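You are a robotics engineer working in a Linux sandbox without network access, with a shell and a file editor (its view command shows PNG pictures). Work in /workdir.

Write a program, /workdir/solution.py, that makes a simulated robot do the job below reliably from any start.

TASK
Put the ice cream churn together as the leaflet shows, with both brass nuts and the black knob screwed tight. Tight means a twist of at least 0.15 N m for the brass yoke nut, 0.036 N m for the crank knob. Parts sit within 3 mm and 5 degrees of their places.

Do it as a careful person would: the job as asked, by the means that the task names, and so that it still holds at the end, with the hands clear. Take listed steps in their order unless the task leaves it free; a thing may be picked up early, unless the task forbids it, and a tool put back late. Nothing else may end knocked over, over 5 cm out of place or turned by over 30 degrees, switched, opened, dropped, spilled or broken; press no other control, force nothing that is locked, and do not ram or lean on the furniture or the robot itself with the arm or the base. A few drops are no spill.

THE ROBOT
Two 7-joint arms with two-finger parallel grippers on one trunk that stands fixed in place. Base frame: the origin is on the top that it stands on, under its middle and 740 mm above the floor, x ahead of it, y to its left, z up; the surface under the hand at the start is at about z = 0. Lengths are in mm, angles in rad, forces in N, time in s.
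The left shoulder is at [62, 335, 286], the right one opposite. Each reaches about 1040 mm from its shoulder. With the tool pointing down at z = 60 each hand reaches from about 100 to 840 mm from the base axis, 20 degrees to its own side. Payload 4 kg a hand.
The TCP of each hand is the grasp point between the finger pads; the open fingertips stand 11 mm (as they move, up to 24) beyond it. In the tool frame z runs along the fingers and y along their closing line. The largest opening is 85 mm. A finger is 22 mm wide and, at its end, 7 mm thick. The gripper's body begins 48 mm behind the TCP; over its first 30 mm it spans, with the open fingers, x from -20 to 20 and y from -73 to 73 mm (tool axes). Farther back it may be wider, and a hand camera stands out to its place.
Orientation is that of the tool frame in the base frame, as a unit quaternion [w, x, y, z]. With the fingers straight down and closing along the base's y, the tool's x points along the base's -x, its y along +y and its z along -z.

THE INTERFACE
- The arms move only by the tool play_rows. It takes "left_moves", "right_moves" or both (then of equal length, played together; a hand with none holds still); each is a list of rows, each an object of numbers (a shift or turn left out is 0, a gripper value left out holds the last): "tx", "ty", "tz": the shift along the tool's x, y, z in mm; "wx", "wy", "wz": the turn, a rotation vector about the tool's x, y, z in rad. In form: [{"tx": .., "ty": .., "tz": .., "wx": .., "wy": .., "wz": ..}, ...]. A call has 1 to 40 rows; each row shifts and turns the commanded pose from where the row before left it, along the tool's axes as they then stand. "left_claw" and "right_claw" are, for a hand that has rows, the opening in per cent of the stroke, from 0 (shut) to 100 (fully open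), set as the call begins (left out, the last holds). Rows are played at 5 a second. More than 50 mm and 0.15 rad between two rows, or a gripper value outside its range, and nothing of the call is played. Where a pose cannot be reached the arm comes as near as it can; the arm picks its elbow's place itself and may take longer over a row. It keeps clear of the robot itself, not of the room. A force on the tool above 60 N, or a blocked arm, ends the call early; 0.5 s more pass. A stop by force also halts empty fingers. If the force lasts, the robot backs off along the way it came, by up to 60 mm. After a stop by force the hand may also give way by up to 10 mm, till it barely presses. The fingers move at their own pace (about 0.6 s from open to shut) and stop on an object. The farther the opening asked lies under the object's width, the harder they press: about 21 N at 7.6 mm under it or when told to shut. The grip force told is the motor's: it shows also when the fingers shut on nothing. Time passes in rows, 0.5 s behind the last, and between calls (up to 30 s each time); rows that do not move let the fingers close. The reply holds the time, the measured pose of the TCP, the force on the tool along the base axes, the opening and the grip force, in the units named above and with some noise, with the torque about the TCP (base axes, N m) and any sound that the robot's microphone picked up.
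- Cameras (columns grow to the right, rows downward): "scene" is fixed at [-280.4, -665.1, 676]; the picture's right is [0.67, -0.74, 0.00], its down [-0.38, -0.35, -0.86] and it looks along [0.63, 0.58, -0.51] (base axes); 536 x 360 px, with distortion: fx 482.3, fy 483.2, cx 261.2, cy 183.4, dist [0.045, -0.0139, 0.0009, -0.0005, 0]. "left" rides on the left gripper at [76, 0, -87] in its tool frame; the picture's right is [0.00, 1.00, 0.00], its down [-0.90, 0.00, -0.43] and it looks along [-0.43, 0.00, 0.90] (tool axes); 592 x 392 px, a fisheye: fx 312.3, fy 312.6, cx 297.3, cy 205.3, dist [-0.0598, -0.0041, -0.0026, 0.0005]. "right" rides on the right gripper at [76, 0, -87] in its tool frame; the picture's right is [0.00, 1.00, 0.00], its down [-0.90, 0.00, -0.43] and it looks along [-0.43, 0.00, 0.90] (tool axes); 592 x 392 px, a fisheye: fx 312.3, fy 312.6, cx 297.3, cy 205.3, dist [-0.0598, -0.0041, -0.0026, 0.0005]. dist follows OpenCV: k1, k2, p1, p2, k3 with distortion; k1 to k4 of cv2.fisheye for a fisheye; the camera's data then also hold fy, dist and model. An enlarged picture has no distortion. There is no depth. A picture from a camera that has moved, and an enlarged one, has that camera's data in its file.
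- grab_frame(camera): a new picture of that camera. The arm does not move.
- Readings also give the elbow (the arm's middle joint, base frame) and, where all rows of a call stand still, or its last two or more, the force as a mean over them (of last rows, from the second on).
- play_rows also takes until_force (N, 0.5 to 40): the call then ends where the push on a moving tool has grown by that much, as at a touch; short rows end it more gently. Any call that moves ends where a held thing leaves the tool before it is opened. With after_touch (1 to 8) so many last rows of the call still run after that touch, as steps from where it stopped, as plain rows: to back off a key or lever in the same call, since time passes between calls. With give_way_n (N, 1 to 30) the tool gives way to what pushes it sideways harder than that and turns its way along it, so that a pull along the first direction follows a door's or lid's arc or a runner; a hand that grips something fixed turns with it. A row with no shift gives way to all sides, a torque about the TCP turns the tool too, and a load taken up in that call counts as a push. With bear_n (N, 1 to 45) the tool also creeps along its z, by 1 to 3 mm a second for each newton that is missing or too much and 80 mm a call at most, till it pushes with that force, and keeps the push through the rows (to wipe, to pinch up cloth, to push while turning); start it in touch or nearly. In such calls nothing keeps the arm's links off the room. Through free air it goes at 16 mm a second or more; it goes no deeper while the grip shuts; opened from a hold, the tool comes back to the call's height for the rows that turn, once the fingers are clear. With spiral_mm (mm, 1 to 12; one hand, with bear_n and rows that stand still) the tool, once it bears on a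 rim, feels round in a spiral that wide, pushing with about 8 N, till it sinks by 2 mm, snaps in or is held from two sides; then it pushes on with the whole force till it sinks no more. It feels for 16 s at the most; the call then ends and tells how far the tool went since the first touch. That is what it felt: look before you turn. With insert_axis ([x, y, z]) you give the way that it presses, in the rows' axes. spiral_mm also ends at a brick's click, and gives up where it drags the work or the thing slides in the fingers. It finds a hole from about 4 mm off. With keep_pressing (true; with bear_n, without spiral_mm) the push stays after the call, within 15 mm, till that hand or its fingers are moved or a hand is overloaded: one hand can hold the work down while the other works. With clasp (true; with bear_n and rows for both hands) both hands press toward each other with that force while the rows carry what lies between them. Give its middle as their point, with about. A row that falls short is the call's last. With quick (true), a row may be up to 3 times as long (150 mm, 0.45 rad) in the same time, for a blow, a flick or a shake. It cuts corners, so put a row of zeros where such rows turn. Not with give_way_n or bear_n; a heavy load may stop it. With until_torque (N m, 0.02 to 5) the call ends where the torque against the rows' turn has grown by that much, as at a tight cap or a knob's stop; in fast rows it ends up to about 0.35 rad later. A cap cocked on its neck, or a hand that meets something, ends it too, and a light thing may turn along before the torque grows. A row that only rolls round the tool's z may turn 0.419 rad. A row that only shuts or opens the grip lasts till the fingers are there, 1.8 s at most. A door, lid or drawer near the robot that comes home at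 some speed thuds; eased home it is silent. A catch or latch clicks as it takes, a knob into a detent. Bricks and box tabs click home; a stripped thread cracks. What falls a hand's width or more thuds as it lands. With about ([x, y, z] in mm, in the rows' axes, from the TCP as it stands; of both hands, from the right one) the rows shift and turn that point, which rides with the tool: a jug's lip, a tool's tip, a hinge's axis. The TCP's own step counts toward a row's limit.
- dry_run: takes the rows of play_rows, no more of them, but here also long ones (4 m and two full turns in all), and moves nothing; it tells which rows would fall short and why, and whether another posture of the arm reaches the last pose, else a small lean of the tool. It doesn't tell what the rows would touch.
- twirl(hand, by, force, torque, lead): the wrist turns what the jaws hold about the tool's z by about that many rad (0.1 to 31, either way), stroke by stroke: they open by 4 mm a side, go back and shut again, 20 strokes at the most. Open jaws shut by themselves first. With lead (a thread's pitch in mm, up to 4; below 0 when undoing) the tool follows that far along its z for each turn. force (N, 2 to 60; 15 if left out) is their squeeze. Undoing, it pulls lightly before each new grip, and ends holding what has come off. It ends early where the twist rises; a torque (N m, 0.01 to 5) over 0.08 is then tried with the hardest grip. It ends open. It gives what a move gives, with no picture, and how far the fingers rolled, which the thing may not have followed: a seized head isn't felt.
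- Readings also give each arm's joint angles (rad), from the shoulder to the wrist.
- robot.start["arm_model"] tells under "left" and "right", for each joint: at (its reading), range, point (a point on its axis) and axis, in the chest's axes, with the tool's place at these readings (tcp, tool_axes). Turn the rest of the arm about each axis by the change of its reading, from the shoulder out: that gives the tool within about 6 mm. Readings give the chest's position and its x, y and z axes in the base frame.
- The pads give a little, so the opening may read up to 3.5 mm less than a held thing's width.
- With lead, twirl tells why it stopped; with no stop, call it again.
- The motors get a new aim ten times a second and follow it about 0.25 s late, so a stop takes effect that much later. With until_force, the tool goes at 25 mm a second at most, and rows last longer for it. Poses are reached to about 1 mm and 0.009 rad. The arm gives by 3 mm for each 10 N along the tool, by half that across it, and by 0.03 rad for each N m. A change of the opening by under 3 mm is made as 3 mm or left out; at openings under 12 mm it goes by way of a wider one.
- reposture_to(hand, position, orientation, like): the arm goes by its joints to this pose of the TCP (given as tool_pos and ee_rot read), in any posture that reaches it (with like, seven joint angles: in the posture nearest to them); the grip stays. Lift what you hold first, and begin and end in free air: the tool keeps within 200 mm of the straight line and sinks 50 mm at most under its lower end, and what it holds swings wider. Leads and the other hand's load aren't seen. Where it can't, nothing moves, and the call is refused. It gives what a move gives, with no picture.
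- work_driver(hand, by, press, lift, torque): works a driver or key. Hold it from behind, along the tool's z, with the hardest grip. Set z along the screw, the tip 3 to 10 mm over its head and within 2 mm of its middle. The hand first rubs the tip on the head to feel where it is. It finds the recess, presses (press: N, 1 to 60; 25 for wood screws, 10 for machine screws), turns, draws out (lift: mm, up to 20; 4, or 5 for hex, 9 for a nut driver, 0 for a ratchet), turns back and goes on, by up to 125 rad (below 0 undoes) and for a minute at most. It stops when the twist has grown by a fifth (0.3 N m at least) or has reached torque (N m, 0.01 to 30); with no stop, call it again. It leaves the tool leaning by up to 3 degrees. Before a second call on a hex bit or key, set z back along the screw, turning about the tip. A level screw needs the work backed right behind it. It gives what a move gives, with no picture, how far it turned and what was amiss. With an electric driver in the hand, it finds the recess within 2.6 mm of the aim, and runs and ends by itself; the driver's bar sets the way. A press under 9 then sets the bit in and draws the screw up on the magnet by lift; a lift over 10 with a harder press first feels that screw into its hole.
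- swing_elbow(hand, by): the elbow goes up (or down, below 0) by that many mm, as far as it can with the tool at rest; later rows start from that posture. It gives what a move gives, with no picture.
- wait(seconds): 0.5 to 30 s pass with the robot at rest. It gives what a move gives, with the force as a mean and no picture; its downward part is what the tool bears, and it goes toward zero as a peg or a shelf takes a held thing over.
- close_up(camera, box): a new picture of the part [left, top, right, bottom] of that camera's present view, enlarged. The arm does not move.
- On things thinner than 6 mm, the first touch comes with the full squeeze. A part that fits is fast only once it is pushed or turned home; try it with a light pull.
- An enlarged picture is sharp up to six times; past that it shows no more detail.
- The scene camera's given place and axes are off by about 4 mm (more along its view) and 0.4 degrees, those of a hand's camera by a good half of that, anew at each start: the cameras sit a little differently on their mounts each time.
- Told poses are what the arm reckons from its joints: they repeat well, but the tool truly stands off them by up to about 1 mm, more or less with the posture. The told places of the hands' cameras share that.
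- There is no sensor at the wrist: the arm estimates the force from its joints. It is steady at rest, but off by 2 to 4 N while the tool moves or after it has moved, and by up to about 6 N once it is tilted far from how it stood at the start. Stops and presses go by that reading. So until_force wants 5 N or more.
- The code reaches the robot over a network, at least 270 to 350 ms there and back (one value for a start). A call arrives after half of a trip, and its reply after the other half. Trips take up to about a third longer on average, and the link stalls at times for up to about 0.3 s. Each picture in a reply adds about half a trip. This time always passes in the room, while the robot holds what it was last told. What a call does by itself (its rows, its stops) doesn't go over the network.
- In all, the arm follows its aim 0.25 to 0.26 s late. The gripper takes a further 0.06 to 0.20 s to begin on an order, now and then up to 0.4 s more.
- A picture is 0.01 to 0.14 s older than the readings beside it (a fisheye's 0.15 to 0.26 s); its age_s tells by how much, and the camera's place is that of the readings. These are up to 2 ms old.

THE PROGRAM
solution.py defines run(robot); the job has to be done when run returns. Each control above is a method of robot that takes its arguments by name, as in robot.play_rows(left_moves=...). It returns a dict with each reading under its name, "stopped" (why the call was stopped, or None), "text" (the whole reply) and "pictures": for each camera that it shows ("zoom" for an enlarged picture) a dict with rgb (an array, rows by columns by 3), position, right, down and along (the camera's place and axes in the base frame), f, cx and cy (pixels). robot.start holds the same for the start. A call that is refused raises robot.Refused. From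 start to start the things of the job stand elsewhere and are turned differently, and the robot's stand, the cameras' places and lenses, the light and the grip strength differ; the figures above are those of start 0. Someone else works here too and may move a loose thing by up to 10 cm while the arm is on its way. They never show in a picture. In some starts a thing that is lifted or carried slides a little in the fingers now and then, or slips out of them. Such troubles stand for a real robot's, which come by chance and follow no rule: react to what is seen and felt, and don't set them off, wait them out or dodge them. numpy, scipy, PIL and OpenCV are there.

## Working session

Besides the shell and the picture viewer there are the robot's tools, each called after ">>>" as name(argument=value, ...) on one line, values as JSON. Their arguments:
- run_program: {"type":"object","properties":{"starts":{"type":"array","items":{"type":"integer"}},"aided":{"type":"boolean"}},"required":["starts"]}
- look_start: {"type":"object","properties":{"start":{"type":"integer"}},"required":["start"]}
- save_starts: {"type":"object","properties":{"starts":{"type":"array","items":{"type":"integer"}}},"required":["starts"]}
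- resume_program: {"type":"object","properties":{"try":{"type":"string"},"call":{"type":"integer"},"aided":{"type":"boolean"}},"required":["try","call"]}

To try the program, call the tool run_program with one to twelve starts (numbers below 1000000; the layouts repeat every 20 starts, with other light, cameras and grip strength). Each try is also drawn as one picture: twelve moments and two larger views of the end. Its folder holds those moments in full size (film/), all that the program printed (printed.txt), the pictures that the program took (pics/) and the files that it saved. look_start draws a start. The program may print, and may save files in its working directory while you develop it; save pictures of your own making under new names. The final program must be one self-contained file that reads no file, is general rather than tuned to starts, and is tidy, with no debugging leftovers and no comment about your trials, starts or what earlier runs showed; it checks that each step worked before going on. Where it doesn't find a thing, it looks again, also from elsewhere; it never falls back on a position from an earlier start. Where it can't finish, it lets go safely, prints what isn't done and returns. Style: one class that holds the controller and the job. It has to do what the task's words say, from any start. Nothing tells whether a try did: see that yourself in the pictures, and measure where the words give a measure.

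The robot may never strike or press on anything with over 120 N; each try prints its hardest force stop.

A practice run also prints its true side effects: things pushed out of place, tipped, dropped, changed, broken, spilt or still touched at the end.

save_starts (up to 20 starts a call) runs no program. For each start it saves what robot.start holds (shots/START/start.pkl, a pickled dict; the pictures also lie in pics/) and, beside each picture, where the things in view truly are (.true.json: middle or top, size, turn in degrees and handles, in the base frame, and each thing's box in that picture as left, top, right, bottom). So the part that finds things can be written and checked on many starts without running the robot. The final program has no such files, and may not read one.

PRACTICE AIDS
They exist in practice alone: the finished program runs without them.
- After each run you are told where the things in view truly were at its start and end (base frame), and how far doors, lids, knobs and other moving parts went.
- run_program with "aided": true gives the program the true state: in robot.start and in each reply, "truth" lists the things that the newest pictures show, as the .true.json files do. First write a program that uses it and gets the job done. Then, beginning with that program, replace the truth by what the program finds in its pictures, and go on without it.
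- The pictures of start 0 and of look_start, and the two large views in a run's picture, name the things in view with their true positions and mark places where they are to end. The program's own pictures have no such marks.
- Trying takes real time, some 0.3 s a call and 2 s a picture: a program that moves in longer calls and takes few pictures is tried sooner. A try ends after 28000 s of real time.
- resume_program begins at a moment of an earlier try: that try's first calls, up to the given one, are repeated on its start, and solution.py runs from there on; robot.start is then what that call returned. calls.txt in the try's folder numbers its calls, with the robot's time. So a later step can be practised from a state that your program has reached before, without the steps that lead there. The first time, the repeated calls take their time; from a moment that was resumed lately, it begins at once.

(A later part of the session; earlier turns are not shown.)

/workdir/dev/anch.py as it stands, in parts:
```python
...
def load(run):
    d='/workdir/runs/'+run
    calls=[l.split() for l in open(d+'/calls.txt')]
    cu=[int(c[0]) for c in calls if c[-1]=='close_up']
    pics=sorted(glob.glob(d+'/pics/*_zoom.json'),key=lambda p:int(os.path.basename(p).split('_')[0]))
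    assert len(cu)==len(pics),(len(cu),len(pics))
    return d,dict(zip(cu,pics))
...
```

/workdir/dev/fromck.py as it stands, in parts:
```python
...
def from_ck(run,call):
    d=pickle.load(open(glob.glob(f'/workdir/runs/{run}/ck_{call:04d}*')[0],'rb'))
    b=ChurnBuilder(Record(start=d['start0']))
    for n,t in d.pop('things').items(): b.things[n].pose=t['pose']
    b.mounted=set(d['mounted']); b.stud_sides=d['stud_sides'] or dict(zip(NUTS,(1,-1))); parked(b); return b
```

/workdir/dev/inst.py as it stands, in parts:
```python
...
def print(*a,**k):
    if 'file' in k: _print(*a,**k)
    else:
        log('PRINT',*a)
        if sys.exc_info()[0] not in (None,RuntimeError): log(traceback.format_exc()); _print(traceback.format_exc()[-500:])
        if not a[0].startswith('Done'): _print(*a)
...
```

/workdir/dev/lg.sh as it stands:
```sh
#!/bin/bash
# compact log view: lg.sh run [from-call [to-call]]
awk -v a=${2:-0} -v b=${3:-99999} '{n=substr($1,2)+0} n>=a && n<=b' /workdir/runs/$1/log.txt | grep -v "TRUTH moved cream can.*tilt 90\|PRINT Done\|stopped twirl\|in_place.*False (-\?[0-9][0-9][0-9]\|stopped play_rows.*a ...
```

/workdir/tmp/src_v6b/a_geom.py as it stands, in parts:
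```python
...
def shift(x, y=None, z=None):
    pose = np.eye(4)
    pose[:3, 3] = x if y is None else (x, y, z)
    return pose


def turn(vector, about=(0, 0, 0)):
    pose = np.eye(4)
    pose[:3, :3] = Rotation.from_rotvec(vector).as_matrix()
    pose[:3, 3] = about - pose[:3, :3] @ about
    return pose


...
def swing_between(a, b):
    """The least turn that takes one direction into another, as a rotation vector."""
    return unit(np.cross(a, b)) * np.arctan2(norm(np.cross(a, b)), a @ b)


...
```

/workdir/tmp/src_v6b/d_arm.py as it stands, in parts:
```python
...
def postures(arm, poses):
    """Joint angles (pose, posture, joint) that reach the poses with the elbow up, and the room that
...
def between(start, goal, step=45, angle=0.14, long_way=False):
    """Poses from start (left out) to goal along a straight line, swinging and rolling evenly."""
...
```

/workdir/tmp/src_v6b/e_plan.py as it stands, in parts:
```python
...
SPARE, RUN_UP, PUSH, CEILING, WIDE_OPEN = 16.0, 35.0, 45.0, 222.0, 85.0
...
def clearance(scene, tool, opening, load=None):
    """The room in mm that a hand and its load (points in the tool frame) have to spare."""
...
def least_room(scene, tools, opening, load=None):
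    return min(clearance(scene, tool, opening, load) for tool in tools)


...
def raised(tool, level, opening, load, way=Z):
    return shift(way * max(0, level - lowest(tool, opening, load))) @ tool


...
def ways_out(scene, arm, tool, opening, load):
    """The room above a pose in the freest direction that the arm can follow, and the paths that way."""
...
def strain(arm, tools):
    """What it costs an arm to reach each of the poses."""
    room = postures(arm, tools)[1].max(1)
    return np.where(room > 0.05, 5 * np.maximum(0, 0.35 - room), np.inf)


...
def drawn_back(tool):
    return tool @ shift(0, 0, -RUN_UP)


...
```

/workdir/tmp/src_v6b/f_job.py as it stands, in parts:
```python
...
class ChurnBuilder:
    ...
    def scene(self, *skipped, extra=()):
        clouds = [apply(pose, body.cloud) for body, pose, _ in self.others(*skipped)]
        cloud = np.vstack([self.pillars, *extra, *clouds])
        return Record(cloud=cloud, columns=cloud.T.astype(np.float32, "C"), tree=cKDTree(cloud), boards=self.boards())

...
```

```bash
cd /workdir; W=200 dev/lg.sh 046_start62 | awk '/STEP 3/{f=1} f' | head -60
```

```text
[208 395s] STEP 3 _grip ('second nut',)
[208 395s] locate second nut
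[208 395s]  survey 0
[272 483s]  take_stock second nut
[272 483s]   search second nut (285.5,206.1,-3.2 l1.8 h0) 0.95 err[-0.6  0.3 -3.7] t180 y-77.0 3s
[290 520s]  measure -> second nut (285.1,206.7,17.0 l180.0 h2) 0.57 err[-0.9  0.7 -0.5] t180 y-77.0
[290 520s] pick second nut
[290 520s]  reach NO PLAN None
[290 520s] pick -> NONE
[290 520s] push_clear second nut
[290 520s]  reach NO PLAN None
[290 520s] PRINT Setback: no hand could get at the second nut.
[290 520s] locate second nut
[290 520s]  survey 0
[331 577s]   reposture right [-3.1 -0.6 -1.9  1.1 -0.6  1.8  0.4] like [-0.5  0.4 -0.   1.1 -0.   1.7 -0.1]
[332 585s]   reposture -> True [-0.5  0.4 -0.   1.1  0.   1.7 -0.1]
[357 613s]  take_stock second nut
[357 613s]   search second nut (285.8,206.4,-3.2 l1.6 h-0) 0.88 err[-0.4  0.4 -3.7] t180 y-77.0 3s
[375 650s]  measure -> second nut (285.0,206.8,17.0 l180.0 h0) 0.56 err[-1.   0.8 -0.5] t180 y-77.0
[375 650s] pick second nut
[375 650s]  reach NO PLAN None
[375 650s] pick -> NONE
[375 650s] push_clear second nut
[375 650s]  reach NO PLAN None
[375 650s] PRINT Setback: no hand could get at the second nut.
[375 650s] clear_hands
[378 663s] locate second nut
[378 663s]  survey 0
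[416 707s]   reposture right [-1.   0.6 -1.2  1.1  0.5  1.8 -0.5] like [-0.5  0.4 -0.   1.1 -0.   1.7 -0.1]
[417 711s]   reposture -> True [-0.5  0.4 -0.   1.1  0.   1.7 -0.1]
[442 737s]  take_stock second nut
[442 737s]   search second nut (285.6,206.6,-2.6 l1.2 h0) 0.91 err[-0.5  0.7 -3.1] t180 y-77.0 3s
[460 774s]  measure -> second nut (285.0,206.7,17.0 l180.0 h179) 0.59 err[-1.   0.7 -0.5] t180 y-77.0
[460 774s] pick second nut
[460 774s]  reach NO PLAN None
[460 774s] pick -> NONE
[460 774s] push_clear second nut
[460 774s]  reach NO PLAN None
[460 774s] PRINT Setback: no hand could get at the second nut.
[460 774s] locate second nut
[460 774s]  survey 0
[501 834s]   reposture right [-1.   0.6 -1.2  1.1  0.6  1.8 -0.5] like [-0.5  0.4 -0.   1.1 -0.   1.7 -0.1]
[502 839s]   reposture -> True [-0.5  0.4 -0.   1.1  0.   1.7 -0.1]
[527 868s]  take_stock second nut
[527 868s]   search second nut (285.5,206.2,-2.3 l1.6 h0) 0.90 err[-0.6  0.4 -2.8] t180 y-77.0 3s
[545 904s]  measure -> second nut (285.2,206.6,17.0 l180.0 h179) 0.59 err[-0.8  0.6 -0.5] t180 y-77.0
[545 904s] pick second nut
[545 904s]  reach NO PLAN None
[545 904s] pick -> NONE
[545 904s] push_clear second nut
[545 904s]  reach NO PLAN None
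[545 904s] PRINT Setback: no hand could get at the second nut.
[545 904s] clear_hands
[548 918s] locate second nut
[548 918s]  survey 0
[586 968s]   reposture right [-1.   0.6 -1.2  1.1  0.6  1.8 -0.5] like [-0.5  0.4 -0.   1.1 -0.   1.7 -0.1]
[587 972s]   reposture -> True [-0.5  0.4 -0.   1.1  0.   1.7 -0.1]
[612 1000s]  take_stock second nut
[612 1000s]   search second nut (285.8,206.2,-2.6 l1.6 h-0) 0.92 err[-0.4  0.4 -3.1] t180 y-77.0 3s
[630 1038s]  measure -> second nut (285.0,206.7,17.0 l180.0 h-180) 0.57 err[-1.   0.7 -0.5] t180 y-77.0
```

```bash
cd /workdir && grep -n "no way aside" runs/046_start62/log.txt | head -2; L=$(grep -n "no way aside" runs/046_start62/log.txt | head -1 | cut -d: -f1); sed -n "$((L-42)),$((L+3))p" runs/046_start62/log.txt | cut -c1-330
```

```text
418:[1576 2438s r1679]   !! survey the left hand finds no way aside
419:[1576 2438s r1679] PRINT Setback: the left hand finds no way aside.
[1538 2438s r1669]  dry left hand would fall short: row 1, 2, 3, 4 (row 1: joint 6 at its end (1 is at the shoulder); short by 163.0 mm and 0.0 rad; another posture of the arm reaches the last pose)
[1539 2438s r1669]  dry left hand would fall short: row 1, 2, 3, 4, 5 (row 1: joint 6 at its end (1 is at the shoulder); short by 163.0 mm and 0.0 rad; another posture of the arm reaches the last pose)
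[1540 2438s r1669]  dry left hand would fall short: row 1, 2 (row 1: joint 6 at its end (1 is at the shoulder); short by 163.0 mm and 0.0 rad; no clear posture reaches the last pose from here; it does with the tool turned by [0.087, -0.506, 0.017] rad about the base axes)
[1540 2438s r1669]  reach NO PLAN None
[1541 2438s r1670]  dry left hand would fall short: row 1, 2, 3 (row 1: joint 6 at its end (1 is at the shoulder); short by 163.0 mm and 0.0 rad; another posture of the arm reaches the last pose)
[1542 2438s r1670]  dry left hand would fall short: row 1, 2, 3, 4, 5, 6, 13, 14, 15, 16, 17, 18 (row 1: joint 6 at its end (1 is at the shoulder); short by 163.0 mm and 0.0 rad; another posture of the arm reaches the last pose)
[1543 2438s r1670]  dry left hand would fall short: row 1, 2 (row 1: joint 6 at its end (1 is at the shoulder); short by 163.0 mm and 0.0 rad; no clear posture reaches the last pose from here; it does with the tool turned by [0.087, -0.506, 0.017] rad about the base axes)
[1544 2438s r1670]  dry left hand would fall short: row 1, 2, 3 (row 1: joint 6 at its end (1 is at the shoulder); short by 163.0 mm and 0.0 rad; another posture of the arm reaches the last pose)
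[1545 2438s r1671]  dry left hand would fall short: row 1, 2, 3, 4, 5, 6, 12, 13, 14, 15, 16, 17, 18, 19 (row 1: joint 6 at its end (1 is at the shoulder); short by 163.0 mm and 0.0 rad; another posture of the arm reaches the last pose)
[1546 2438s r1671]  dry left hand would fall short: row 1, 2 (row 1: joint 6 at its end (1 is at the shoulder); short by 163.0 mm and 0.0 rad; no clear posture reaches the last pose from here; it does with the tool turned by [0.087, -0.506, 0.017] rad about the base axes)
[1547 2438s r1671]  dry left hand would fall short: row 1, 2, 3 (row 1: joint 6 at its end (1 is at the shoulder); short by 163.0 mm and 0.0 rad; another posture of the arm reaches the last pose)
[1548 2438s r1671]  dry left hand would fall short: row 1, 2, 3, 4, 5, 6, 13, 14, 15, 16 (row 1: joint 6 at its end (1 is at the shoulder); short by 163.0 mm and 0.0 rad; another posture of the arm reaches the last pose)
[1549 2438s r1672]  dry left hand would fall short: row 1, 2 (row 1: joint 6 at its end (1 is at the shoulder); short by 163.0 mm and 0.0 rad; no clear posture reaches the last pose from here; it does with the tool turned by [0.087, -0.506, 0.017] rad about the base axes)
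[1550 2438s r1672]  dry left hand would fall short: row 1, 2, 3 (row 1: joint 6 at its end (1 is at the shoulder); short by 163.0 mm and 0.0 rad; another posture of the arm reaches the last pose)
[1551 2438s r1672]  dry left hand would fall short: row 1, 2, 3, 4, 5, 6, 13, 14, 15, 16, 17, 18, 19 (row 1: joint 6 at its end (1 is at the shoulder); short by 163.0 mm and 0.0 rad; another posture of the arm reaches the last pose)
[1552 2438s r1672]  dry left hand would fall short: row 1, 2 (row 1: joint 6 at its end (1 is at the shoulder); short by 163.0 mm and 0.0 rad; no clear posture reaches the last pose from here; it does with the tool turned by [0.087, -0.506, 0.017] rad about the base axes)
[1552 2438s r1672]  reach NO PLAN None
[1552 2438s r1672]  survey 1
[1553 2438s r1673]   dry left hand would fall short: row 1, 2, 3 (row 1: joint 6 at its end (1 is at the shoulder); short by 163.0 mm and 0.0 rad; another posture of the arm reaches the last pose)
[1554 2438s r1673]   dry left hand would fall short: row 1, 2, 3, 4, 5, 6, 7, 8, 11, 12, 13, 14, 15, 16, 17, 18, 19 (row 1: joint 6 at its end (1 is at the shoulder); short by 163.0 mm and 0.0 rad; another posture of the arm reaches the last pose)
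[1555 2438s r1673]   dry left hand would fall short: row 1, 2 (row 1: joint 6 at its end (1 is at the shoulder); short by 163.0 mm and 0.0 rad; no clear posture reaches the last pose from here; it does with the tool turned by [0.087, -0.506, 0.017] rad about the base axes)
[1556 2438s r1674]   dry left hand would fall short: row 1, 2, 3 (row 1: joint 6 at its end (1 is at the shoulder); short by 163.0 mm and 0.0 rad; another posture of the arm reaches the last pose)
[1557 2438s r1674]   dry left hand would fall short: row 1, 2, 3, 4, 5, 6, 7, 8, 12, 13, 14, 15, 16, 17, 18 (row 1: joint 6 at its end (1 is at the shoulder); short by 163.0 mm and 0.0 rad; another posture of the arm reaches the last pose)
[1558 2438s r1674]   dry left hand would fall short: row 1, 2 (row 1: joint 6 at its end (1 is at the shoulder); short by 163.0 mm and 0.0 rad; no clear posture reaches the last pose from here; it does with the tool turned by [0.087, -0.506, 0.017] rad about the base axes)
[1559 2438s r1675]   dry left hand would fall short: row 1, 2, 3, 4 (row 1: joint 6 at its end (1 is at the shoulder); short by 163.0 mm and 0.0 rad; another posture of the arm reaches the last pose)
[1560 2438s r1675]   dry left hand would fall short: row 1, 2, 3, 4, 5, 6, 7, 13, 14, 15, 16 (row 1: joint 6 at its end (1 is at the shoulder); short by 163.0 mm and 0.0 rad; another posture of the arm reaches the last pose)
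[1561 2438s r1675]   dry left hand would fall short: row 1, 2 (row 1: joint 6 at its end (1 is at the shoulder); short by 163.0 mm and 0.0 rad; no clear posture reaches the last pose from here; it does with the tool turned by [0.087, -0.506, 0.017] rad about the base axes)
[1562 2438s r1676]   dry left hand would fall short: row 1, 2, 3, 4 (row 1: joint 6 at its end (1 is at the shoulder); short by 163.0 mm and 0.0 rad; another posture of the arm reaches the last pose)
[1563 2438s r1676]   dry left hand would fall short: row 1, 2, 3, 4, 5, 6, 7, 11, 12, 13, 14, 15, 16 (row 1: joint 6 at its end (1 is at the shoulder); short by 163.0 mm and 0.0 rad; another posture of the arm reaches the last pose)
[1564 2438s r1676]   dry left hand would fall short: row 1, 2 (row 1: joint 6 at its end (1 is at the shoulder); short by 163.0 mm and 0.0 rad; no clear posture reaches the last pose from here; it does with the tool turned by [0.087, -0.506, 0.017] rad about the base axes)
[1565 2438s r1676]   dry left hand would fall short: row 1, 2, 3 (row 1: joint 6 at its end (1 is at the shoulder); short by 163.0 mm and 0.0 rad; another posture of the arm reaches the last pose)
[1566 2438s r1677]   dry left hand would fall short: row 1, 2, 3, 4, 5, 6, 11, 12, 13, 14, 15, 16, 17, 18, 19 (row 1: joint 6 at its end (1 is at the shoulder); short by 163.0 mm and 0.0 rad; another posture of the arm reaches the last pose)
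[1567 2438s r1677]   dry left hand would fall short: row 1, 2 (row 1: joint 6 at its end (1 is at the shoulder); short by 163.0 mm and 0.0 rad; no clear posture reaches the last pose from here; it does with the tool turned by [0.087, -0.506, 0.017] rad about the base axes)
[1568 2438s r1677]   dry left hand would fall short: row 1, 2, 3 (row 1: joint 6 at its end (1 is at the shoulder); short by 163.0 mm and 0.0 rad; another posture of the arm reaches the last pose)
[1569 2438s r1678]   dry left hand would fall short: row 1, 2, 3, 4, 5, 6, 14, 15, 16, 17, 18 (row 1: joint 6 at its end (1 is at the shoulder); short by 163.0 mm and 0.0 rad; another posture of the arm reaches the last pose)
[1570 2438s r1678]   dry left hand would fall short: row 1, 2 (row 1: joint 6 at its end (1 is at the shoulder); short by 163.0 mm and 0.0 rad; no clear posture reaches the last pose from here; it does with the tool turned by [0.087, -0.506, 0.017] rad about the base axes)
[1571 2438s r1678]   dry left hand would fall short: row 1, 2, 3, 4 (row 1: joint 6 at its end (1 is at the shoulder); short by 163.0 mm and 0.0 rad; another posture of the arm reaches the last pose)
[1572 2438s r1678]   dry left hand would fall short: row 1, 2, 3, 4, 5 (row 1: joint 6 at its end (1 is at the shoulder); short by 163.0 mm and 0.0 rad; another posture of the arm reaches the last pose)
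[1573 2438s r1679]   dry left hand would fall short: row 1, 2 (row 1: joint 6 at its end (1 is at the shoulder); short by 163.0 mm and 0.0 rad; no clear posture reaches the last pose from here; it does with the tool turned by [0.087, -0.506, 0.017] rad about the base axes)
[1574 2438s r1679]   dry left hand would fall short: row 1, 2, 3 (row 1: joint 6 at its end (1 is at the shoulder); short by 163.0 mm and 0.0 rad; another posture of the arm reaches the last pose)
[1575 2438s r1679]   dry left hand would fall short: row 1, 2, 3, 4, 5, 6, 11, 12, 13, 14, 15, 16 (row 1: joint 6 at its end (1 is at the shoulder); short by 163.0 mm and 0.0 rad; another posture of the arm reaches the last pose)
[1576 2438s r1679]   dry left hand would fall short: row 1, 2 (row 1: joint 6 at its end (1 is at the shoulder); short by 163.0 mm and 0.0 rad; no clear posture reaches the last pose from here; it does with the tool turned by [0.087, -0.506, 0.017] rad about the base axes)
[1576 2438s r1679]   !! survey the left hand finds no way aside
[1576 2438s r1679] PRINT Setback: the left hand finds no way aside.
[1576 2438s r1679] locate knob
[1576 2438s r1679]  survey 0
```

```bash
cd /workdir && grep -n "dry left" runs/046_start62/log.txt | head -3 | cut -c1-100; L=$(grep -n "163.0 mm" runs/046_start62/log.txt | head -1 | cut -d: -f1); sed -n "$((L-22)),$((L+1))p" runs/046_start62/log.txt | cut -c1-330; N=$(sed -n "${L}p" runs/046_start62/log.txt | sed 's/^\[\([0-9]*\).*/\1/'); grep -E "^ *($((N-4))|$((N-3))|$((N-2))|$((N-1))|$N)\b" runs/046_start62/calls.txt | cut -c1-400
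```

```text
8:[85 120s r77]  dry left hand would fall short: row 6, 7, 8 (row 6: joint 7 at its end (1 is at the
187:[1050 1658s r1205]  dry left hand would fall short: row 10, 11, 12 (row 10: the arm would meet t
268:[1377 2255s r1548]  dry left hand would fall short: row 10, 11, 12 (row 10: the arm would meet t
[1376 2255s r1542]   TUMBLE knob (209.3,33.8,16.4 l102.8 h-174) 0.77 err[-1.6  0.4  0.1] ttilt100 tyaw83.0 4s
[1377 2255s r1548]  dry left hand would fall short: row 10, 11, 12 (row 10: the arm would meet the robot's body; short by 21.0 mm and 0.157 rad; another posture of the arm reaches the last pose)
[1395 2300s r1565]  measure -> knob (209.6,34.6,16.1 l98.0 h-157) 0.57 err[-1.1  1.2  1.1] ttilt100 tyaw83.0
[1395 2300s r1565] pick knob
[1399 2320s r1572]  reach left (228.6,-2.6,55.2 l138.0 h81) pitch -135 direct False open 45 w 29 [ 1.5  1.1  0.6  1.4 -0.2  1.5 -2.4]
[1404 2326s r1575] pick -> False w 29.3 ag 0.61
[1404 2326s r1575] set_down
[1409 2348s r1589]  reach left (495.2,391.7,56.8 l166.0 h75) [ 0.1  0.6  0.4  2.1 -1.   0.4 -0.1]
[1411 2349s r1591]  look_in_hand -> change 3.1 score 0.67 first 0.67 (485.1,391.6,33.6 l70.3 h-83) err[-0.4  0.2  1.4] ttilt77 tyaw71.0 w 29.3
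[1413 2353s r1593]  stopped play_rows stopped in row 1 (left hand): the force on the tool changed by as much as was asked; the commanded pose now lies on the row's line, as far along as the tool got {'until_force': 5}
[1414 2354s r1593]  let_go knob (486.8,393.9,10.9 l76.1 h-92) F [0.4, 1.2, -0.2]
[1416 2357s r1594] locate knob
[1435 2382s r1613]  measure -> knob (483.3,395.2,9.1 l78.1 h6) 0.64 err[-1.5  1.1  0.1] ttilt77 tyaw67.0
[1435 2382s r1613] pick knob
[1439 2404s r1622]  reach left (523.0,393.3,64.6 l157.2 h151) pitch -60 direct False open 42 w 25.6 [ 0.3  1.1  1.   1.3 -0.8  1.6 -1.9]
[1444 2411s r1625] pick -> False w 25.5 ag 0.70
[1444 2411s r1625] set_down
[1449 2428s r1634]  reach left (473.9,392.7,60.7 l132.0 h9) [ 0.   1.2  0.5  1.  -0.3  1.8  0.2]
[1451 2430s r1639]  look_in_hand -> change 3.4 score 0.68 first 0.63 (464.5,392.1,28.6 l15.9 h-151) err[0.6 0.3 1.5] ttilt11 tyaw-76.0 w 25.5
[1453 2434s r1640]  stopped play_rows stopped in row 1 (left hand): the force on the tool changed by as much as was asked; the commanded pose now lies on the row's line, as far along as the tool got {'until_force': 5}
[1454 2435s r1641]  let_go knob (463.2,390.6,2.2 l11.8 h-149) F [3.0, -1.7, -0.3]
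[1456 2438s r1642] locate knob
[1457 2438s r1642]  dry left hand would fall short: row 1, 2, 3 (row 1: joint 6 at its end (1 is at the shoulder); short by 163.0 mm and 0.0 rad; another posture of the arm reaches the last pose)
[1458 2438s r1643]  dry left hand would fall short: row 1, 2, 3, 4, 5, 6, 13, 14, 15, 16 (row 1: joint 6 at its end (1 is at the shoulder); short by 163.0 mm and 0.0 rad; another posture of the arm reaches the last pose)
1453 2434.1 s play_rows
1454 2435.4 s wait
1455 2436.6 s play_rows
1456 2437.9 s play_rows
1457 2438.3 s dry_run
```

```bash
cd /workdir && cat dev/fromck.py; ls runs/046_start62/ck_14*; python3 - <<'EOF'
import pickle,glob,numpy as np
d=pickle.load(open('shots/0/start.pkl','rb')); print(d['arm_model']['left']['range'])
EOF
grep -h -o "joint [0-9] at its end" runs/04*/log.txt | sort | uniq -c; grep -h "reach " runs/04[0-6]*/log.txt | grep -o "\[[-0-9. ]*\]$" | tr -d '[]' | awk 'NF==7{print $6}' | sort -n | uniq -c | tail -5
```

```text
# offline builder from a checkpoint
exec(open('/workdir/dev/chain.py').read().rsplit("if __name__",1)[0])
import glob
def from_ck(run,call):
    d=pickle.load(open(glob.glob(f'/workdir/runs/{run}/ck_{call:04d}*')[0],'rb'))
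    b=ChurnBuilder(Record(start=d['start0']))
    for n,t in d.pop('things').items(): b.things[n].pose=t['pose']
    b.mounted=set(d['mounted']); b.stud_sides=d['stud_sides'] or dict(zip(NUTS,(1,-1))); parked(b); return b
runs/046_start62/ck_1416locate_2356.90_1293.3.pkl
runs/046_start62/ck_1456locate_2437.90_1293.5.pkl
[[-3.05433, 3.05433], [-2.19911, 2.19911], [-3.05433, 3.05433], [0.03491, 2.53073], [-3.05433, 3.05433], [-2.04204, 2.04204], [-3.05433, 3.05433]]
      2 joint 1 at its end
    960 joint 6 at its end
      3 joint 7 at its end
     24 1.5
     16 1.6
     14 1.7
     10 1.8
      1 2.
```

```bash
cd /workdir && cat > tmp/t.py <<'EOF'
exec(open('/workdir/dev/fromck.py').read())
b=from_ck('046_start62',1456)
import json
fs=sorted(glob.glob('runs/046_start62/h14*.pkl')); d=pickle.load(open(fs[-1],'rb')); t=d['tool']; print(fs[-1],t.round(2))
tool=drawn_back(shift(0,0,-26)@t); arm=b.arms['left']; scene=b.scene()
room,paths=ways_out(scene,arm,tool,41,None); print(room,[[p[:3,3].round() for p in path] for path in paths])
for h in range(0,260,30):
    j,r=postures(arm,[shift(0,0,h)@tool]); print(h,r[0].round(2)[:7], r[0].max().round(2), j[0,r[0].argmax()].round(1), clearance(scene,shift(0,0,h)@tool,41))
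heights=np.arange(12,240,22)
for height in heights[1:]:
    bend = shift(Z * height) @ tool
    top = raised(turn(swing_between(tool[:3, 2], -Z), bend[:3, 3]) @ bend, CEILING, 41, None, Z)
    print(height,least_room(scene, between(bend, top, 20), 41, None),strain(arm,[bend,top]))
EOF
python3 tmp/t.py
```

```text
runs/046_start62/h1451.pkl [[  0.66   0.15  -0.73 473.3 ]
 [  0.1   -0.99  -0.11 392.8 ]
 [ -0.74  -0.    -0.67  60.6 ]
 [  0.     0.     0.     1.  ]]
16.591657104492185 [[array([499., 397.,  58.]), array([499., 397.,  92.]), array([499., 397., 244.])]]
0 [ 0.1   0.13  0.14  0.13  0.1   0.04 -0.03] 0.14 [-0.2  1.3  0.   0.8 -0.   1.9 -0. ] 17.92877971026848
30 [ 0.05  0.09  0.1   0.09  0.05  0.   -0.07] 0.1 [-0.2  1.2  0.   0.8 -0.   1.9 -0. ] 21.23933166503906
60 [ 0.01  0.04  0.05  0.04  0.01 -0.04 -0.11] 0.05 [-0.2  1.2  0.   0.8 -0.   2.  -0. ] 21.199765624999998
90 [-0.05 -0.02 -0.   -0.01 -0.04 -0.09 -0.16] -0.0 [-0.2  1.1  0.   0.8 -0.   2.  -0. ] 15.903592529296873
120 [-0.1  -0.07 -0.06 -0.07 -0.1  -0.15 -0.21] -0.06 [-0.2  1.1  0.   0.8 -0.   2.1 -0. ] 17.85272216796875
150 [-0.17 -0.14 -0.13 -0.14 -0.16 -0.21 -0.27] -0.13 [-0.2  1.1  0.   0.7 -0.   2.2 -0. ] 19.35560363769531
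180 [-0.23 -0.21 -0.2  -0.21 -0.23 -0.27 -0.33] -0.2 [-0.2  1.   0.   0.7 -0.   2.2 -0. ] 20.66279357910156
210 [-0.31 -0.29 -0.28 -0.29 -0.31 -0.34 -0.39] -0.28 [-0.2  1.   0.   0.6 -0.   2.3 -0. ] 21.793118896484373
240 [-0.4  -0.38 -0.37 -0.38 -0.39 -0.43 -0.47] -0.37 [-0.2  1.   0.   0.5 -0.   2.4 -0. ] 30.0
34 14.79499572753906 [1.29 0.  ]
56 15.917905273437498 [1.47 0.  ]
78 15.915997924804685 [inf  0.]
100 17.209195556640623 [inf  0.]
122 17.988187255859373 [inf  0.]
144 19.363431396484373 [inf  0.]
166 20.060361328124998 [inf  0.]
188 20.7745361328125 [inf  0.]
210 23.808349609375 [inf  0.]
232 30.0 [inf  0.]
```

```bash
cd /workdir && for f in $(grep -l "slipped out" runs/*/log.txt); do echo "== $f"; grep -B5 -m2 "!!.*slipped out" $f | grep -v dry | cut -c1-170; done | head -120
```

```text
== runs/025_start5/log.txt
[233 407s r270] pick cover
[236 420s r276]  reach left (314.7,322.4,81.7 l165.0 h-170) pitch 15 direct True open 40 w 24
[241 427s r278] pick -> True w 23.9 ag 0.90
[241 427s r278] insert cover
[243 429s r279]  stopped play_rows stopped in row 5 (left hand): the held thing left the tool; the commanded pose is now the measured one {}
[244 430s r280]  !! insert the cover slipped out of the fingers
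--
[727 1502s r953] pick crank
[730 1514s r958]  reach right (456.8,-184.0,69.5 l179.1 h-92) pitch 0 direct True open 40 w 23.6
[735 1520s r962] pick -> True w 23.9 ag 0.61
[735 1520s r962] insert crank
[737 1522s r963]  stopped play_rows stopped in row 4 (right hand): the held thing left the tool; the commanded pose is now the measured one {}
[738 1524s r964]  !! insert the crank slipped out of the fingers
== runs/026_start7/log.txt
[274 455s r1178]   REFUSED reposture_to it found no way there; nothing moved
[274 455s r1178]  swing -> False
[277 459s r1181]  stopped play_rows stopped in row 4 (left hand): the held thing left the tool; the commanded pose is now the measured one {}
[277 459s r1181]  SOUND ['heard: thud']
[278 460s r1182]  !! insert the cover slipped out of the fingers
== runs/027_start13/log.txt
[253 459s r479]  stopped play_rows stopped in row 5 (right hand): the held thing left the tool; the commanded pose is now the measured one {}
[254 460s r480]  !! set_down the dasher slipped out of the fingers
== runs/028_start11/log.txt
[382 637s r493] pick yoke
[385 649s r497]  reach right (428.3,-238.4,75.5 l176.9 h-18) pitch 0 direct True open 66 w 49.5 [ 0.   0.6 -0.2  2.   0.2  0.6 -0.7]
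[390 656s r501] pick -> True w 49.1 ag 0.77
[390 656s r501] insert yoke
[392 658s r502]  stopped play_rows stopped in row 5 (right hand): the held thing left the tool; the commanded pose is now the measured one {}
[393 659s r503]  !! insert the yoke slipped out of the fingers
--
[686 1223s r836] pick second nut
[689 1234s r841]  reach left (345.8,257.4,69.3 l180.0 h-92) pitch 0 direct True open 43 w 27.2 [ 0.   0.4 -0.3  2.3  0.3  0.4  1.1]
[694 1241s r844] pick -> True w 26.4 ag 0.65
[694 1241s r844] insert second nut
[696 1244s r846]  stopped play_rows stopped in row 7 (left hand): the held thing left the tool; the commanded pose is now the measured one {}
[697 1245s r846]  !! insert the second nut slipped out of the fingers
== runs/030_start11/log.txt
[258 429s r346] pick dasher
[262 436s r349]  reach left (458.8,229.1,188.9 l180.0 h-89) pitch 0 direct True open 25 w 8.9 [-0.3  0.5 -0.8  1.8  0.4  1.   0.9]
[267 442s r352] pick -> True w 8.8 ag 0.59
[267 442s r352] insert dasher
[269 445s r354]  stopped play_rows stopped in row 5 (left hand): the held thing left the tool; the commanded pose is now the measured one {}
[270 446s r354]  !! insert the dasher slipped out of the fingers
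== runs/030_start9/log.txt
[279 478s r350]  reach right (203.8,321.1,81.7 l165.0 h-33) pitch -15 direct True open 40 w 24 [ 1.   1.1 -0.8  1.   0.5  1.1 -2.1]
[284 484s r354] pick -> True w 22.6 ag 0.86
[284 484s r354] insert cover
[286 487s r356]  stopped play_rows stopped in row 9 (right hand): the held thing left the tool; the commanded pose is now the measured one {}
[286 487s r356]  SOUND ['heard: thud']
[287 489s r356]  !! insert the cover slipped out of the fingers
== runs/035_start16/log.txt
[804 1578s r1032] pick crank
[808 1591s r1036]  reach right (383.9,-42.0,61.0 l159.4 h-100) pitch -105 direct False open 36 w 20 [ 0.3  0.6 -0.4  2.1 -0.4  0.2 -1.9]
[813 1598s r1039] pick -> False w 20.8 ag 0.68
[813 1598s r1039] set_down
[818 1614s r1047]  stopped play_rows stopped in row 5 (right hand): the held thing left the tool; the commanded pose is now the measured one {'until_force': 12}
[819 1615s r1048]  !! set_down the crank slipped out of the fingers
== runs/035_start9/log.txt
[205 348s r315]  reach left (159.3,222.1,186.4 l165.0 h-61) pitch -15 direct True open 25 w 8.9 [ 1.1 -0.   0.2  2.4  0.   1.1  0.1]
[210 354s r318] pick -> True w 8.9 ag 0.67
[210 354s r318] insert dasher
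[212 357s r320]  stopped play_rows stopped in row 9 (left hand): the held thing left the tool; the commanded pose is now the measured one {}
[212 357s r320]  SOUND ['heard: thud']
[213 358s r320]  !! insert the dasher slipped out of the fingers
== runs/039_start9/log.txt
[139 242s r282]  reach left (370.2,380.4,147.3 l180.0 h-95) pitch 0 direct True open 74 w 58 [-0.2  0.3 -0.1  2.2  0.   0.7  1.8]
[144 249s r286] pick -> True w 58.1 ag 0.88
[144 249s r286] insert can
[148 257s r290]  stopped play_rows stopped in row 1 (left hand): the held thing left the tool; the commanded pose is now the measured one {}
[148 257s r290]  SOUND ['heard: thud']
[149 258s r290]  !! insert the can slipped out of the fingers
== runs/040_start9/log.txt
[273 459s r342]  reposture -> True [-0.4  0.4  0.   1.1 -0.   1.7 -0. ]
[277 476s r348]  reach right (204.7,323.0,81.7 l165.0 h-24) pitch -15 direct True open 40 w 24 [ 1.4  1.1  0.4  0.9 -0.6  1.3 -1.4]
[282 483s r351] pick -> True w 23.7 ag 0.85
[282 483s r351] insert cover
[284 485s r353]  stopped play_rows stopped in row 5 (right hand): the held thing left the tool; the commanded pose is now the measured one {}
[285 486s r353]  !! insert the cover slipped out of the fingers
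== runs/042_start40/log.txt
[431 829s r647]  reach left (321.6,66.9,138.8 l161.8 h-95) pitch -165 direct False open 74 w 58 [ 0.1  0.4 -0.6  2.2 -0.2  0.5  1.2]
[436 836s r650] pick -> False w 57.7 ag 0.61
[436 836s r650] set_down
[436 836s r650]  reach NO PLAN None
[438 838s r652]  stopped play_rows stopped in row 4 (left hand): the held thing left the tool; the commanded pose is now the measured one {}
[439 839s r652]  !! set_down the can slipped out of the fingers
== runs/042_start44/log.txt
[239 404s r352] RESULT crank ok
[239 404s r352] STEP 4 set_down ()
[239 404s r352] set_down
[244 414s r358]  stopped play_rows stopped in row 1 (left hand): the held thing left the tool; the commanded pose is now the measured one {'until_force': 12}
[244 414s r358]  SOUND ['heard: thud']
[245 415s r358]  !! set_down the crank slipped out of the fingers
== runs/046_start62/log.txt
[1078 1737s r1243] RESULT first nut ok
[1078 1737s r1243] STEP 7 clear_hands ()
[1078 1737s r1243] clear_hands
[1078 1737s r1243]  set_down
[1081 1744s r1246]   stopped play_rows stopped in row 10 (left hand): the held thing left the tool; the commanded pose is now the measured one {}
[1082 1745s r1247]   !! set_down the first nut slipped out of the fingers
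== runs/046_start64/log.txt
[757 1354s r1038] STEP 13 clear_hands ()
[757 1354s r1038] clear_hands
[757 1354s r1038]  set_down
[762 1365s r1043]   stopped play_rows stopped in row 1 (left hand): the held thing left the tool; the commanded pose is now the measured one {'until_force': 12}
[762 1365s r1043]   SOUND ['heard: thud']
[763 1366s r1043]   !! set_down the knob slipped out of the fingers
--
[967 1742s r1328] pick crank
[971 1759s r1334]  reach right (564.3,-170.5,60.1 l155.9 h19) pitch 60 direct False open 36 w 20 [ 0.4  1.1  0.2  0.9 -0.2  1.6  0.1]
[976 1765s r1337] pick -> False w 20.5 ag 0.77
[976 1765s r1337] set_down
[981 1780s r1344]  stopped play_rows stopped in row 4 (right hand): the held thing left the tool; the commanded pose is now the measured one {'until_force': 12}
[982 1782s r1345]  !! set_down the crank slipped out of the fingers
```

```bash
cd /workdir && L=$(grep -n "DROP crank" runs/046_start50/log.txt | tail -1 | cut -d: -f1); sed -n "$L,\$p" runs/046_start50/log.txt | grep -v -E "dry|reposture|survey" | cut -c1-190 | head -70
```

```text
[1109 2061s r1538] DROP crank (408.0,-216.6,269.7 l160.2 h3)
[1110 2063s r1539] TRUTH moved ice cream crank [373.0, -216.0, 255.0] -> [589.0, -170.0, 12.0] tilt 94
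[1110 2063s r1539] SOUND ['heard: thud']
[1110 2063s r1539] STEP 15 _grip ('crank',)
[1110 2063s r1539] locate crank
[1174 2143s r1573]  take_stock crank
[1174 2143s r1599]   search crank (426.8,-86.8,10.7 l87.2 h96) 0.45 err[-186.  108.    1.] ttilt90 tyaw22.0 11s
[1174 2143s r1660]   TUMBLE crank (417.3,-143.0,32.3 l105.4 h90) 0.44 err[-191.8   53.4   11. ] ttilt90 tyaw22.0 45s
[1242 2268s r1701]  take_stock crank
[1242 2268s r1724]   search crank (185.4,325.3,21.5 l94.0 h-89) 0.74 err[-382.   468.4   11.1] ttilt90 tyaw22.0 10s
[1242 2268s r1783]   TUMBLE crank (184.6,-196.4,21.3 l94.4 h90) 0.63 err[-383.4    0.9    7.4] ttilt90 tyaw22.0 44s
[1263 2328s r1803]  measure -> crank (183.7,-196.8,23.0 l94.0 h90) 0.31 err[-384.2    0.4    8.8] ttilt90 tyaw22.0
[1263 2328s r1803]  take_stock crank
[1263 2328s r1809]   search crank (182.1,-97.3,13.1 l84.2 h87) 0.52 err[-384.4   98.5    5.4] ttilt90 tyaw22.0 5s
[1263 2328s r1836]   TUMBLE crank (193.6,-94.5,13.6 l101.1 h-90) 0.48 err[-415.9   48.1   -2.7] ttilt90 tyaw22.0 24s
[1278 2380s r1852]  wound right [ 0.1  1.  -2.1  2.   0.9  1.8  2.4]
[1281 2381s r1854]  measure -> crank (182.5,-95.7,11.7 l89.1 h85) 0.27 err[-383.4   99.6    3.3] ttilt90 tyaw22.0
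[1281 2381s r1854]  take_stock crank
[1281 2381s r1860]   search crank (183.0,-117.3,23.4 l91.8 h-88) 0.56 err[-384.1   26.1    9.5] ttilt90 tyaw22.0 5s
[1281 2381s r1884]   TUMBLE crank (193.6,-193.2,14.3 l102.4 h91) 0.52 err[-416.2    4.2   -0.4] ttilt90 tyaw22.0 22s
[1290 2427s r1896]  wound right [-0.4  0.7 -2.   2.1  0.6  1.4  1.3]
[1296 2434s r1899]  wound right [-0.   1.1 -2.2  2.1  0.8  1.8  2.4]
[1299 2435s r1901]  measure -> crank (183.7,-119.0,19.5 l86.5 h-86) 0.26 err[-382.6   25.     5.8] ttilt90 tyaw22.0
[1299 2435s r1901]  take_stock crank
[1299 2435s r1907]   search crank (182.3,-87.9,10.8 l90.6 h-87) 0.60 err[-384.3   56.     1.8] ttilt90 tyaw22.0 5s
[1299 2435s r1930]   TUMBLE crank (193.2,-186.4,18.1 l101.9 h90) 0.55 err[-416.2   11.     1.2] ttilt90 tyaw22.0 22s
[1314 2487s r1945]  wound right [ 0.   1.  -2.2  2.1  0.8  1.8  2.4]
[1317 2488s r1947]  measure -> crank (182.4,-88.5,12.0 l91.4 h-85) 0.25 err[-383.3   56.1    2. ] ttilt90 tyaw22.0
[1317 2488s r1947]  take_stock crank
[1317 2488s r1953]   search crank (183.9,-116.1,16.2 l93.2 h89) 0.55 err[-383.9   81.1    4.2] ttilt90 tyaw22.0 5s
[1317 2488s r1976]   TUMBLE crank (193.2,-148.9,16.6 l101.4 h90) 0.54 err[-416.2   48.5   -0.4] ttilt90 tyaw22.0 23s
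[1317 2488s r1976]  !! locate the crank is not to be found
[1317 2488s r1976]     best agreement 0.30
[1317 2488s r1976] PRINT Setback: the crank is not to be found.
[1317 2488s r1976] locate crank
[1332 2540s r1991]  wound right [ 0.1  1.  -2.1  2.   0.8  1.7  2.4]
[1335 2541s r1993]  measure -> crank (182.5,-115.7,12.1 l91.8 h88) 0.28 err[-384.3   80.8   -0.1] ttilt90 tyaw22.0
[1335 2541s r1993]  take_stock crank
[1335 2541s r1999]   search crank (183.2,-209.7,23.8 l92.0 h88) 0.51 err[-384.1  -13.    10.8] ttilt90 tyaw22.0 5s
[1335 2541s r2022]   TUMBLE crank (193.4,-187.6,16.2 l101.2 h90) 0.49 err[-416.2    9.5   -1.4] ttilt90 tyaw22.0 22s
[1338 2579s r2030]  wound right [-1.   0.4 -2.2  2.2  0.3  1.2  0.3]
[1344 2586s r2033]  wound right [-0.5  0.7 -2.1  2.2  0.6  1.5  1.3]
[1350 2593s r2037]  wound right [-0.1  1.1 -2.3  2.2  0.7  1.8  2.4]
[1353 2594s r2039]  measure -> crank (182.7,-209.9,25.9 l92.0 h88) 0.28 err[-384.2  -13.6   10.5] ttilt90 tyaw22.0
[1353 2594s r2039]  take_stock crank
[1353 2594s r2044]   search crank (182.9,-196.8,18.1 l92.4 h89) 0.57 err[-384.6    0.1    4.4] ttilt90 tyaw22.0 5s
[1353 2594s r2067]   TUMBLE crank (318.9,-218.5,20.3 l96.6 h-178) 0.48 err[-296.9  -70.3    7.5] ttilt90 tyaw22.0 22s
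[1356 2631s r2075]  wound right [-1.1  0.3 -2.1  2.2  0.3  1.2  0.4]
[1362 2638s r2079]  wound right [-0.6  0.6 -2.1  2.1  0.6  1.4  1.4]
[1368 2645s r2082]  wound right [-0.1  1.  -2.3  2.2  0.7  1.8  2.4]
[1371 2646s r2084]  measure -> crank (182.1,-197.1,18.8 l96.7 h88) 0.26 err[-385.1   -0.5    4.4] ttilt90 tyaw22.0
[1371 2646s r2084]  take_stock crank
[1371 2646s r2090]   search crank (183.6,-51.3,19.0 l92.5 h-89) 0.51 err[-384.1   91.6    4.6] ttilt90 tyaw22.0 5s
[1371 2646s r2114]   TUMBLE crank (192.7,-112.3,13.6 l101.1 h-89) 0.50 err[-416.5   30.1   -3. ] ttilt90 tyaw22.0 23s
[1386 2699s r2130]  wound right [ 0.1  1.  -2.   2.   0.8  1.7  2.5]
[1389 2700s r2132]  measure -> crank (182.4,-51.8,15.4 l92.4 h-87) 0.26 err[-384.4   92.     0.7] ttilt90 tyaw22.0
[1389 2700s r2132]  take_stock crank
[1389 2700s r2138]   search crank (183.4,-113.3,26.7 l92.3 h89) 0.50 err[-384.    83.2    9.7] ttilt90 tyaw22.0 5s
[1389 2700s r2161]   TUMBLE crank (192.6,-182.3,22.1 l100.9 h92) 0.44 err[-417.8   14.7    8.6] ttilt90 tyaw22.0 23s
[1404 2752s r2178]  wound right [ 0.   1.  -2.   2.   0.8  1.7  2.5]
[1407 2754s r2180]  measure -> crank (183.1,-113.0,29.2 l90.1 h88) 0.31 err[-383.9   83.1   12.4] ttilt90 tyaw22.0
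[1407 2754s r2180]  take_stock crank
[1407 2754s r2185]   search crank (183.2,-211.6,24.4 l92.5 h89) 0.50 err[-384.2  -14.7   10.5] ttilt90 tyaw22.0 5s
[1407 2754s r2210]   TUMBLE crank (193.1,-179.5,17.5 l102.0 h90) 0.54 err[-416.3   18.     1. ] ttilt90 tyaw22.0 24s
[1407 2754s r2210]  !! locate the crank is not to be found
[1407 2754s r2210]     best agreement 0.33
[1407 2754s r2210] PRINT Setback: the crank is not to be found.
[1407 2754s r2210] clear_hands
[1411 2798s r2222] locate crank
[1429 2824s r2233]  measure -> crank (194.9,-179.0,7.8 l94.7 h90) 0.35 err[-415.2   18.3   -6.1] ttilt90 tyaw22.0
```

```bash
cd /workdir && L=$(grep -n "no hand could get" runs/046_start50/log.txt | head -1 | cut -d: -f1); sed -n "$((L-14)),$((L+8))p" runs/046_start50/log.txt | cut -c1-190; grep -E "(search|TUMBLE) crank \(5[5-9]|(search|TUMBLE) crank \(6" runs/046_start50/log.txt | cut -c1-160; grep "survey" runs/046_start50/log.txt | tail -12
```

```text
[1555 3224s r2568]  measure -> crank (182.4,-114.1,11.8 l90.1 h85) 0.26 err[-383.2   81.2    0.7] ttilt90 tyaw22.0
[1555 3224s r2568]  take_stock crank
[1555 3224s r2574]   search crank (181.5,-122.3,9.6 l82.2 h-87) 0.53 err[-385.4   21.5    1.1] ttilt90 tyaw22.0 5s
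[1555 3224s r2599]   TUMBLE crank (192.9,-95.2,12.7 l101.8 h89) 0.48 err[-416.3  102.6   -1.8] ttilt90 tyaw22.0 24s
[1573 3282s r2619]  measure -> crank (182.3,-121.7,7.1 l92.0 h-89) 0.29 err[-385.4   21.3   -1.8] ttilt90 tyaw22.0
[1573 3282s r2619]  take_stock crank
[1573 3282s r2625]   search crank (182.7,-209.5,11.4 l90.2 h88) 0.53 err[-384.2  -13.     1. ] ttilt90 tyaw22.0 5s
[1573 3282s r2645]   TUMBLE crank (193.6,-151.5,11.9 l101.6 h90) 0.55 err[-416.1   45.8   -4. ] ttilt90 tyaw22.0 20s
[1591 3336s r2664]  measure -> crank (194.6,-151.0,6.5 l93.4 h90) 0.39 err[-415.4   46.2   -8. ] ttilt90 tyaw22.0
[1591 3336s r2664] pick crank
[1591 3336s r2665]  reach NO PLAN None
[1591 3336s r2665] pick -> NONE
[1591 3336s r2665] push_clear crank
[1591 3336s r2665]  reach NO PLAN None
[1591 3336s r2665] PRINT Setback: no hand could get at the crank.
[1591 3336s r2665] clear_hands
[1594 3344s r2668] locate crank
[1594 3344s r2668]  survey 0
[1632 3390s r2686]   reposture right [-3.1 -0.6 -1.9  1.1 -0.6  1.8  0.4] like [-0.5  0.4 -0.   1.1 -0.   1.7 -0.1]
[1633 3397s r2688]   reposture -> True [-0.5  0.4 -0.   1.1  0.   1.7 -0.1]
[1658 3424s r2700]  take_stock crank
[1658 3424s r2713]   search crank (407.8,-102.0,22.3 l92.6 h-89) 0.45 err[-159.6   41.8    4.3] ttilt90 tyaw22.0 8s
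[1658 3424s r2753]   TUMBLE crank (316.8,244.5,13.9 l98.7 h-180) 0.52 err[-299.5  393.6   -0.3] ttilt90 tyaw22.0 37s
[1036 1920s r1471]   search crank (567.7,-346.3,-1.1 l1.8 h180) 0.86 err[ 0.1  0.1 -1.4] ttilt0 tyaw-180.0 5s
[6 14s r6]  survey False
[144 265s r304]  survey 0
[420 779s r620]  survey 0
[602 1106s r825]  survey 0
[789 1452s r1088]  survey 0
[1110 2063s r1539]  survey 0
[1174 2143s r1660]  survey 1
[1594 3344s r2668]  survey 0
[1820 3942s r3206]  survey 4
```

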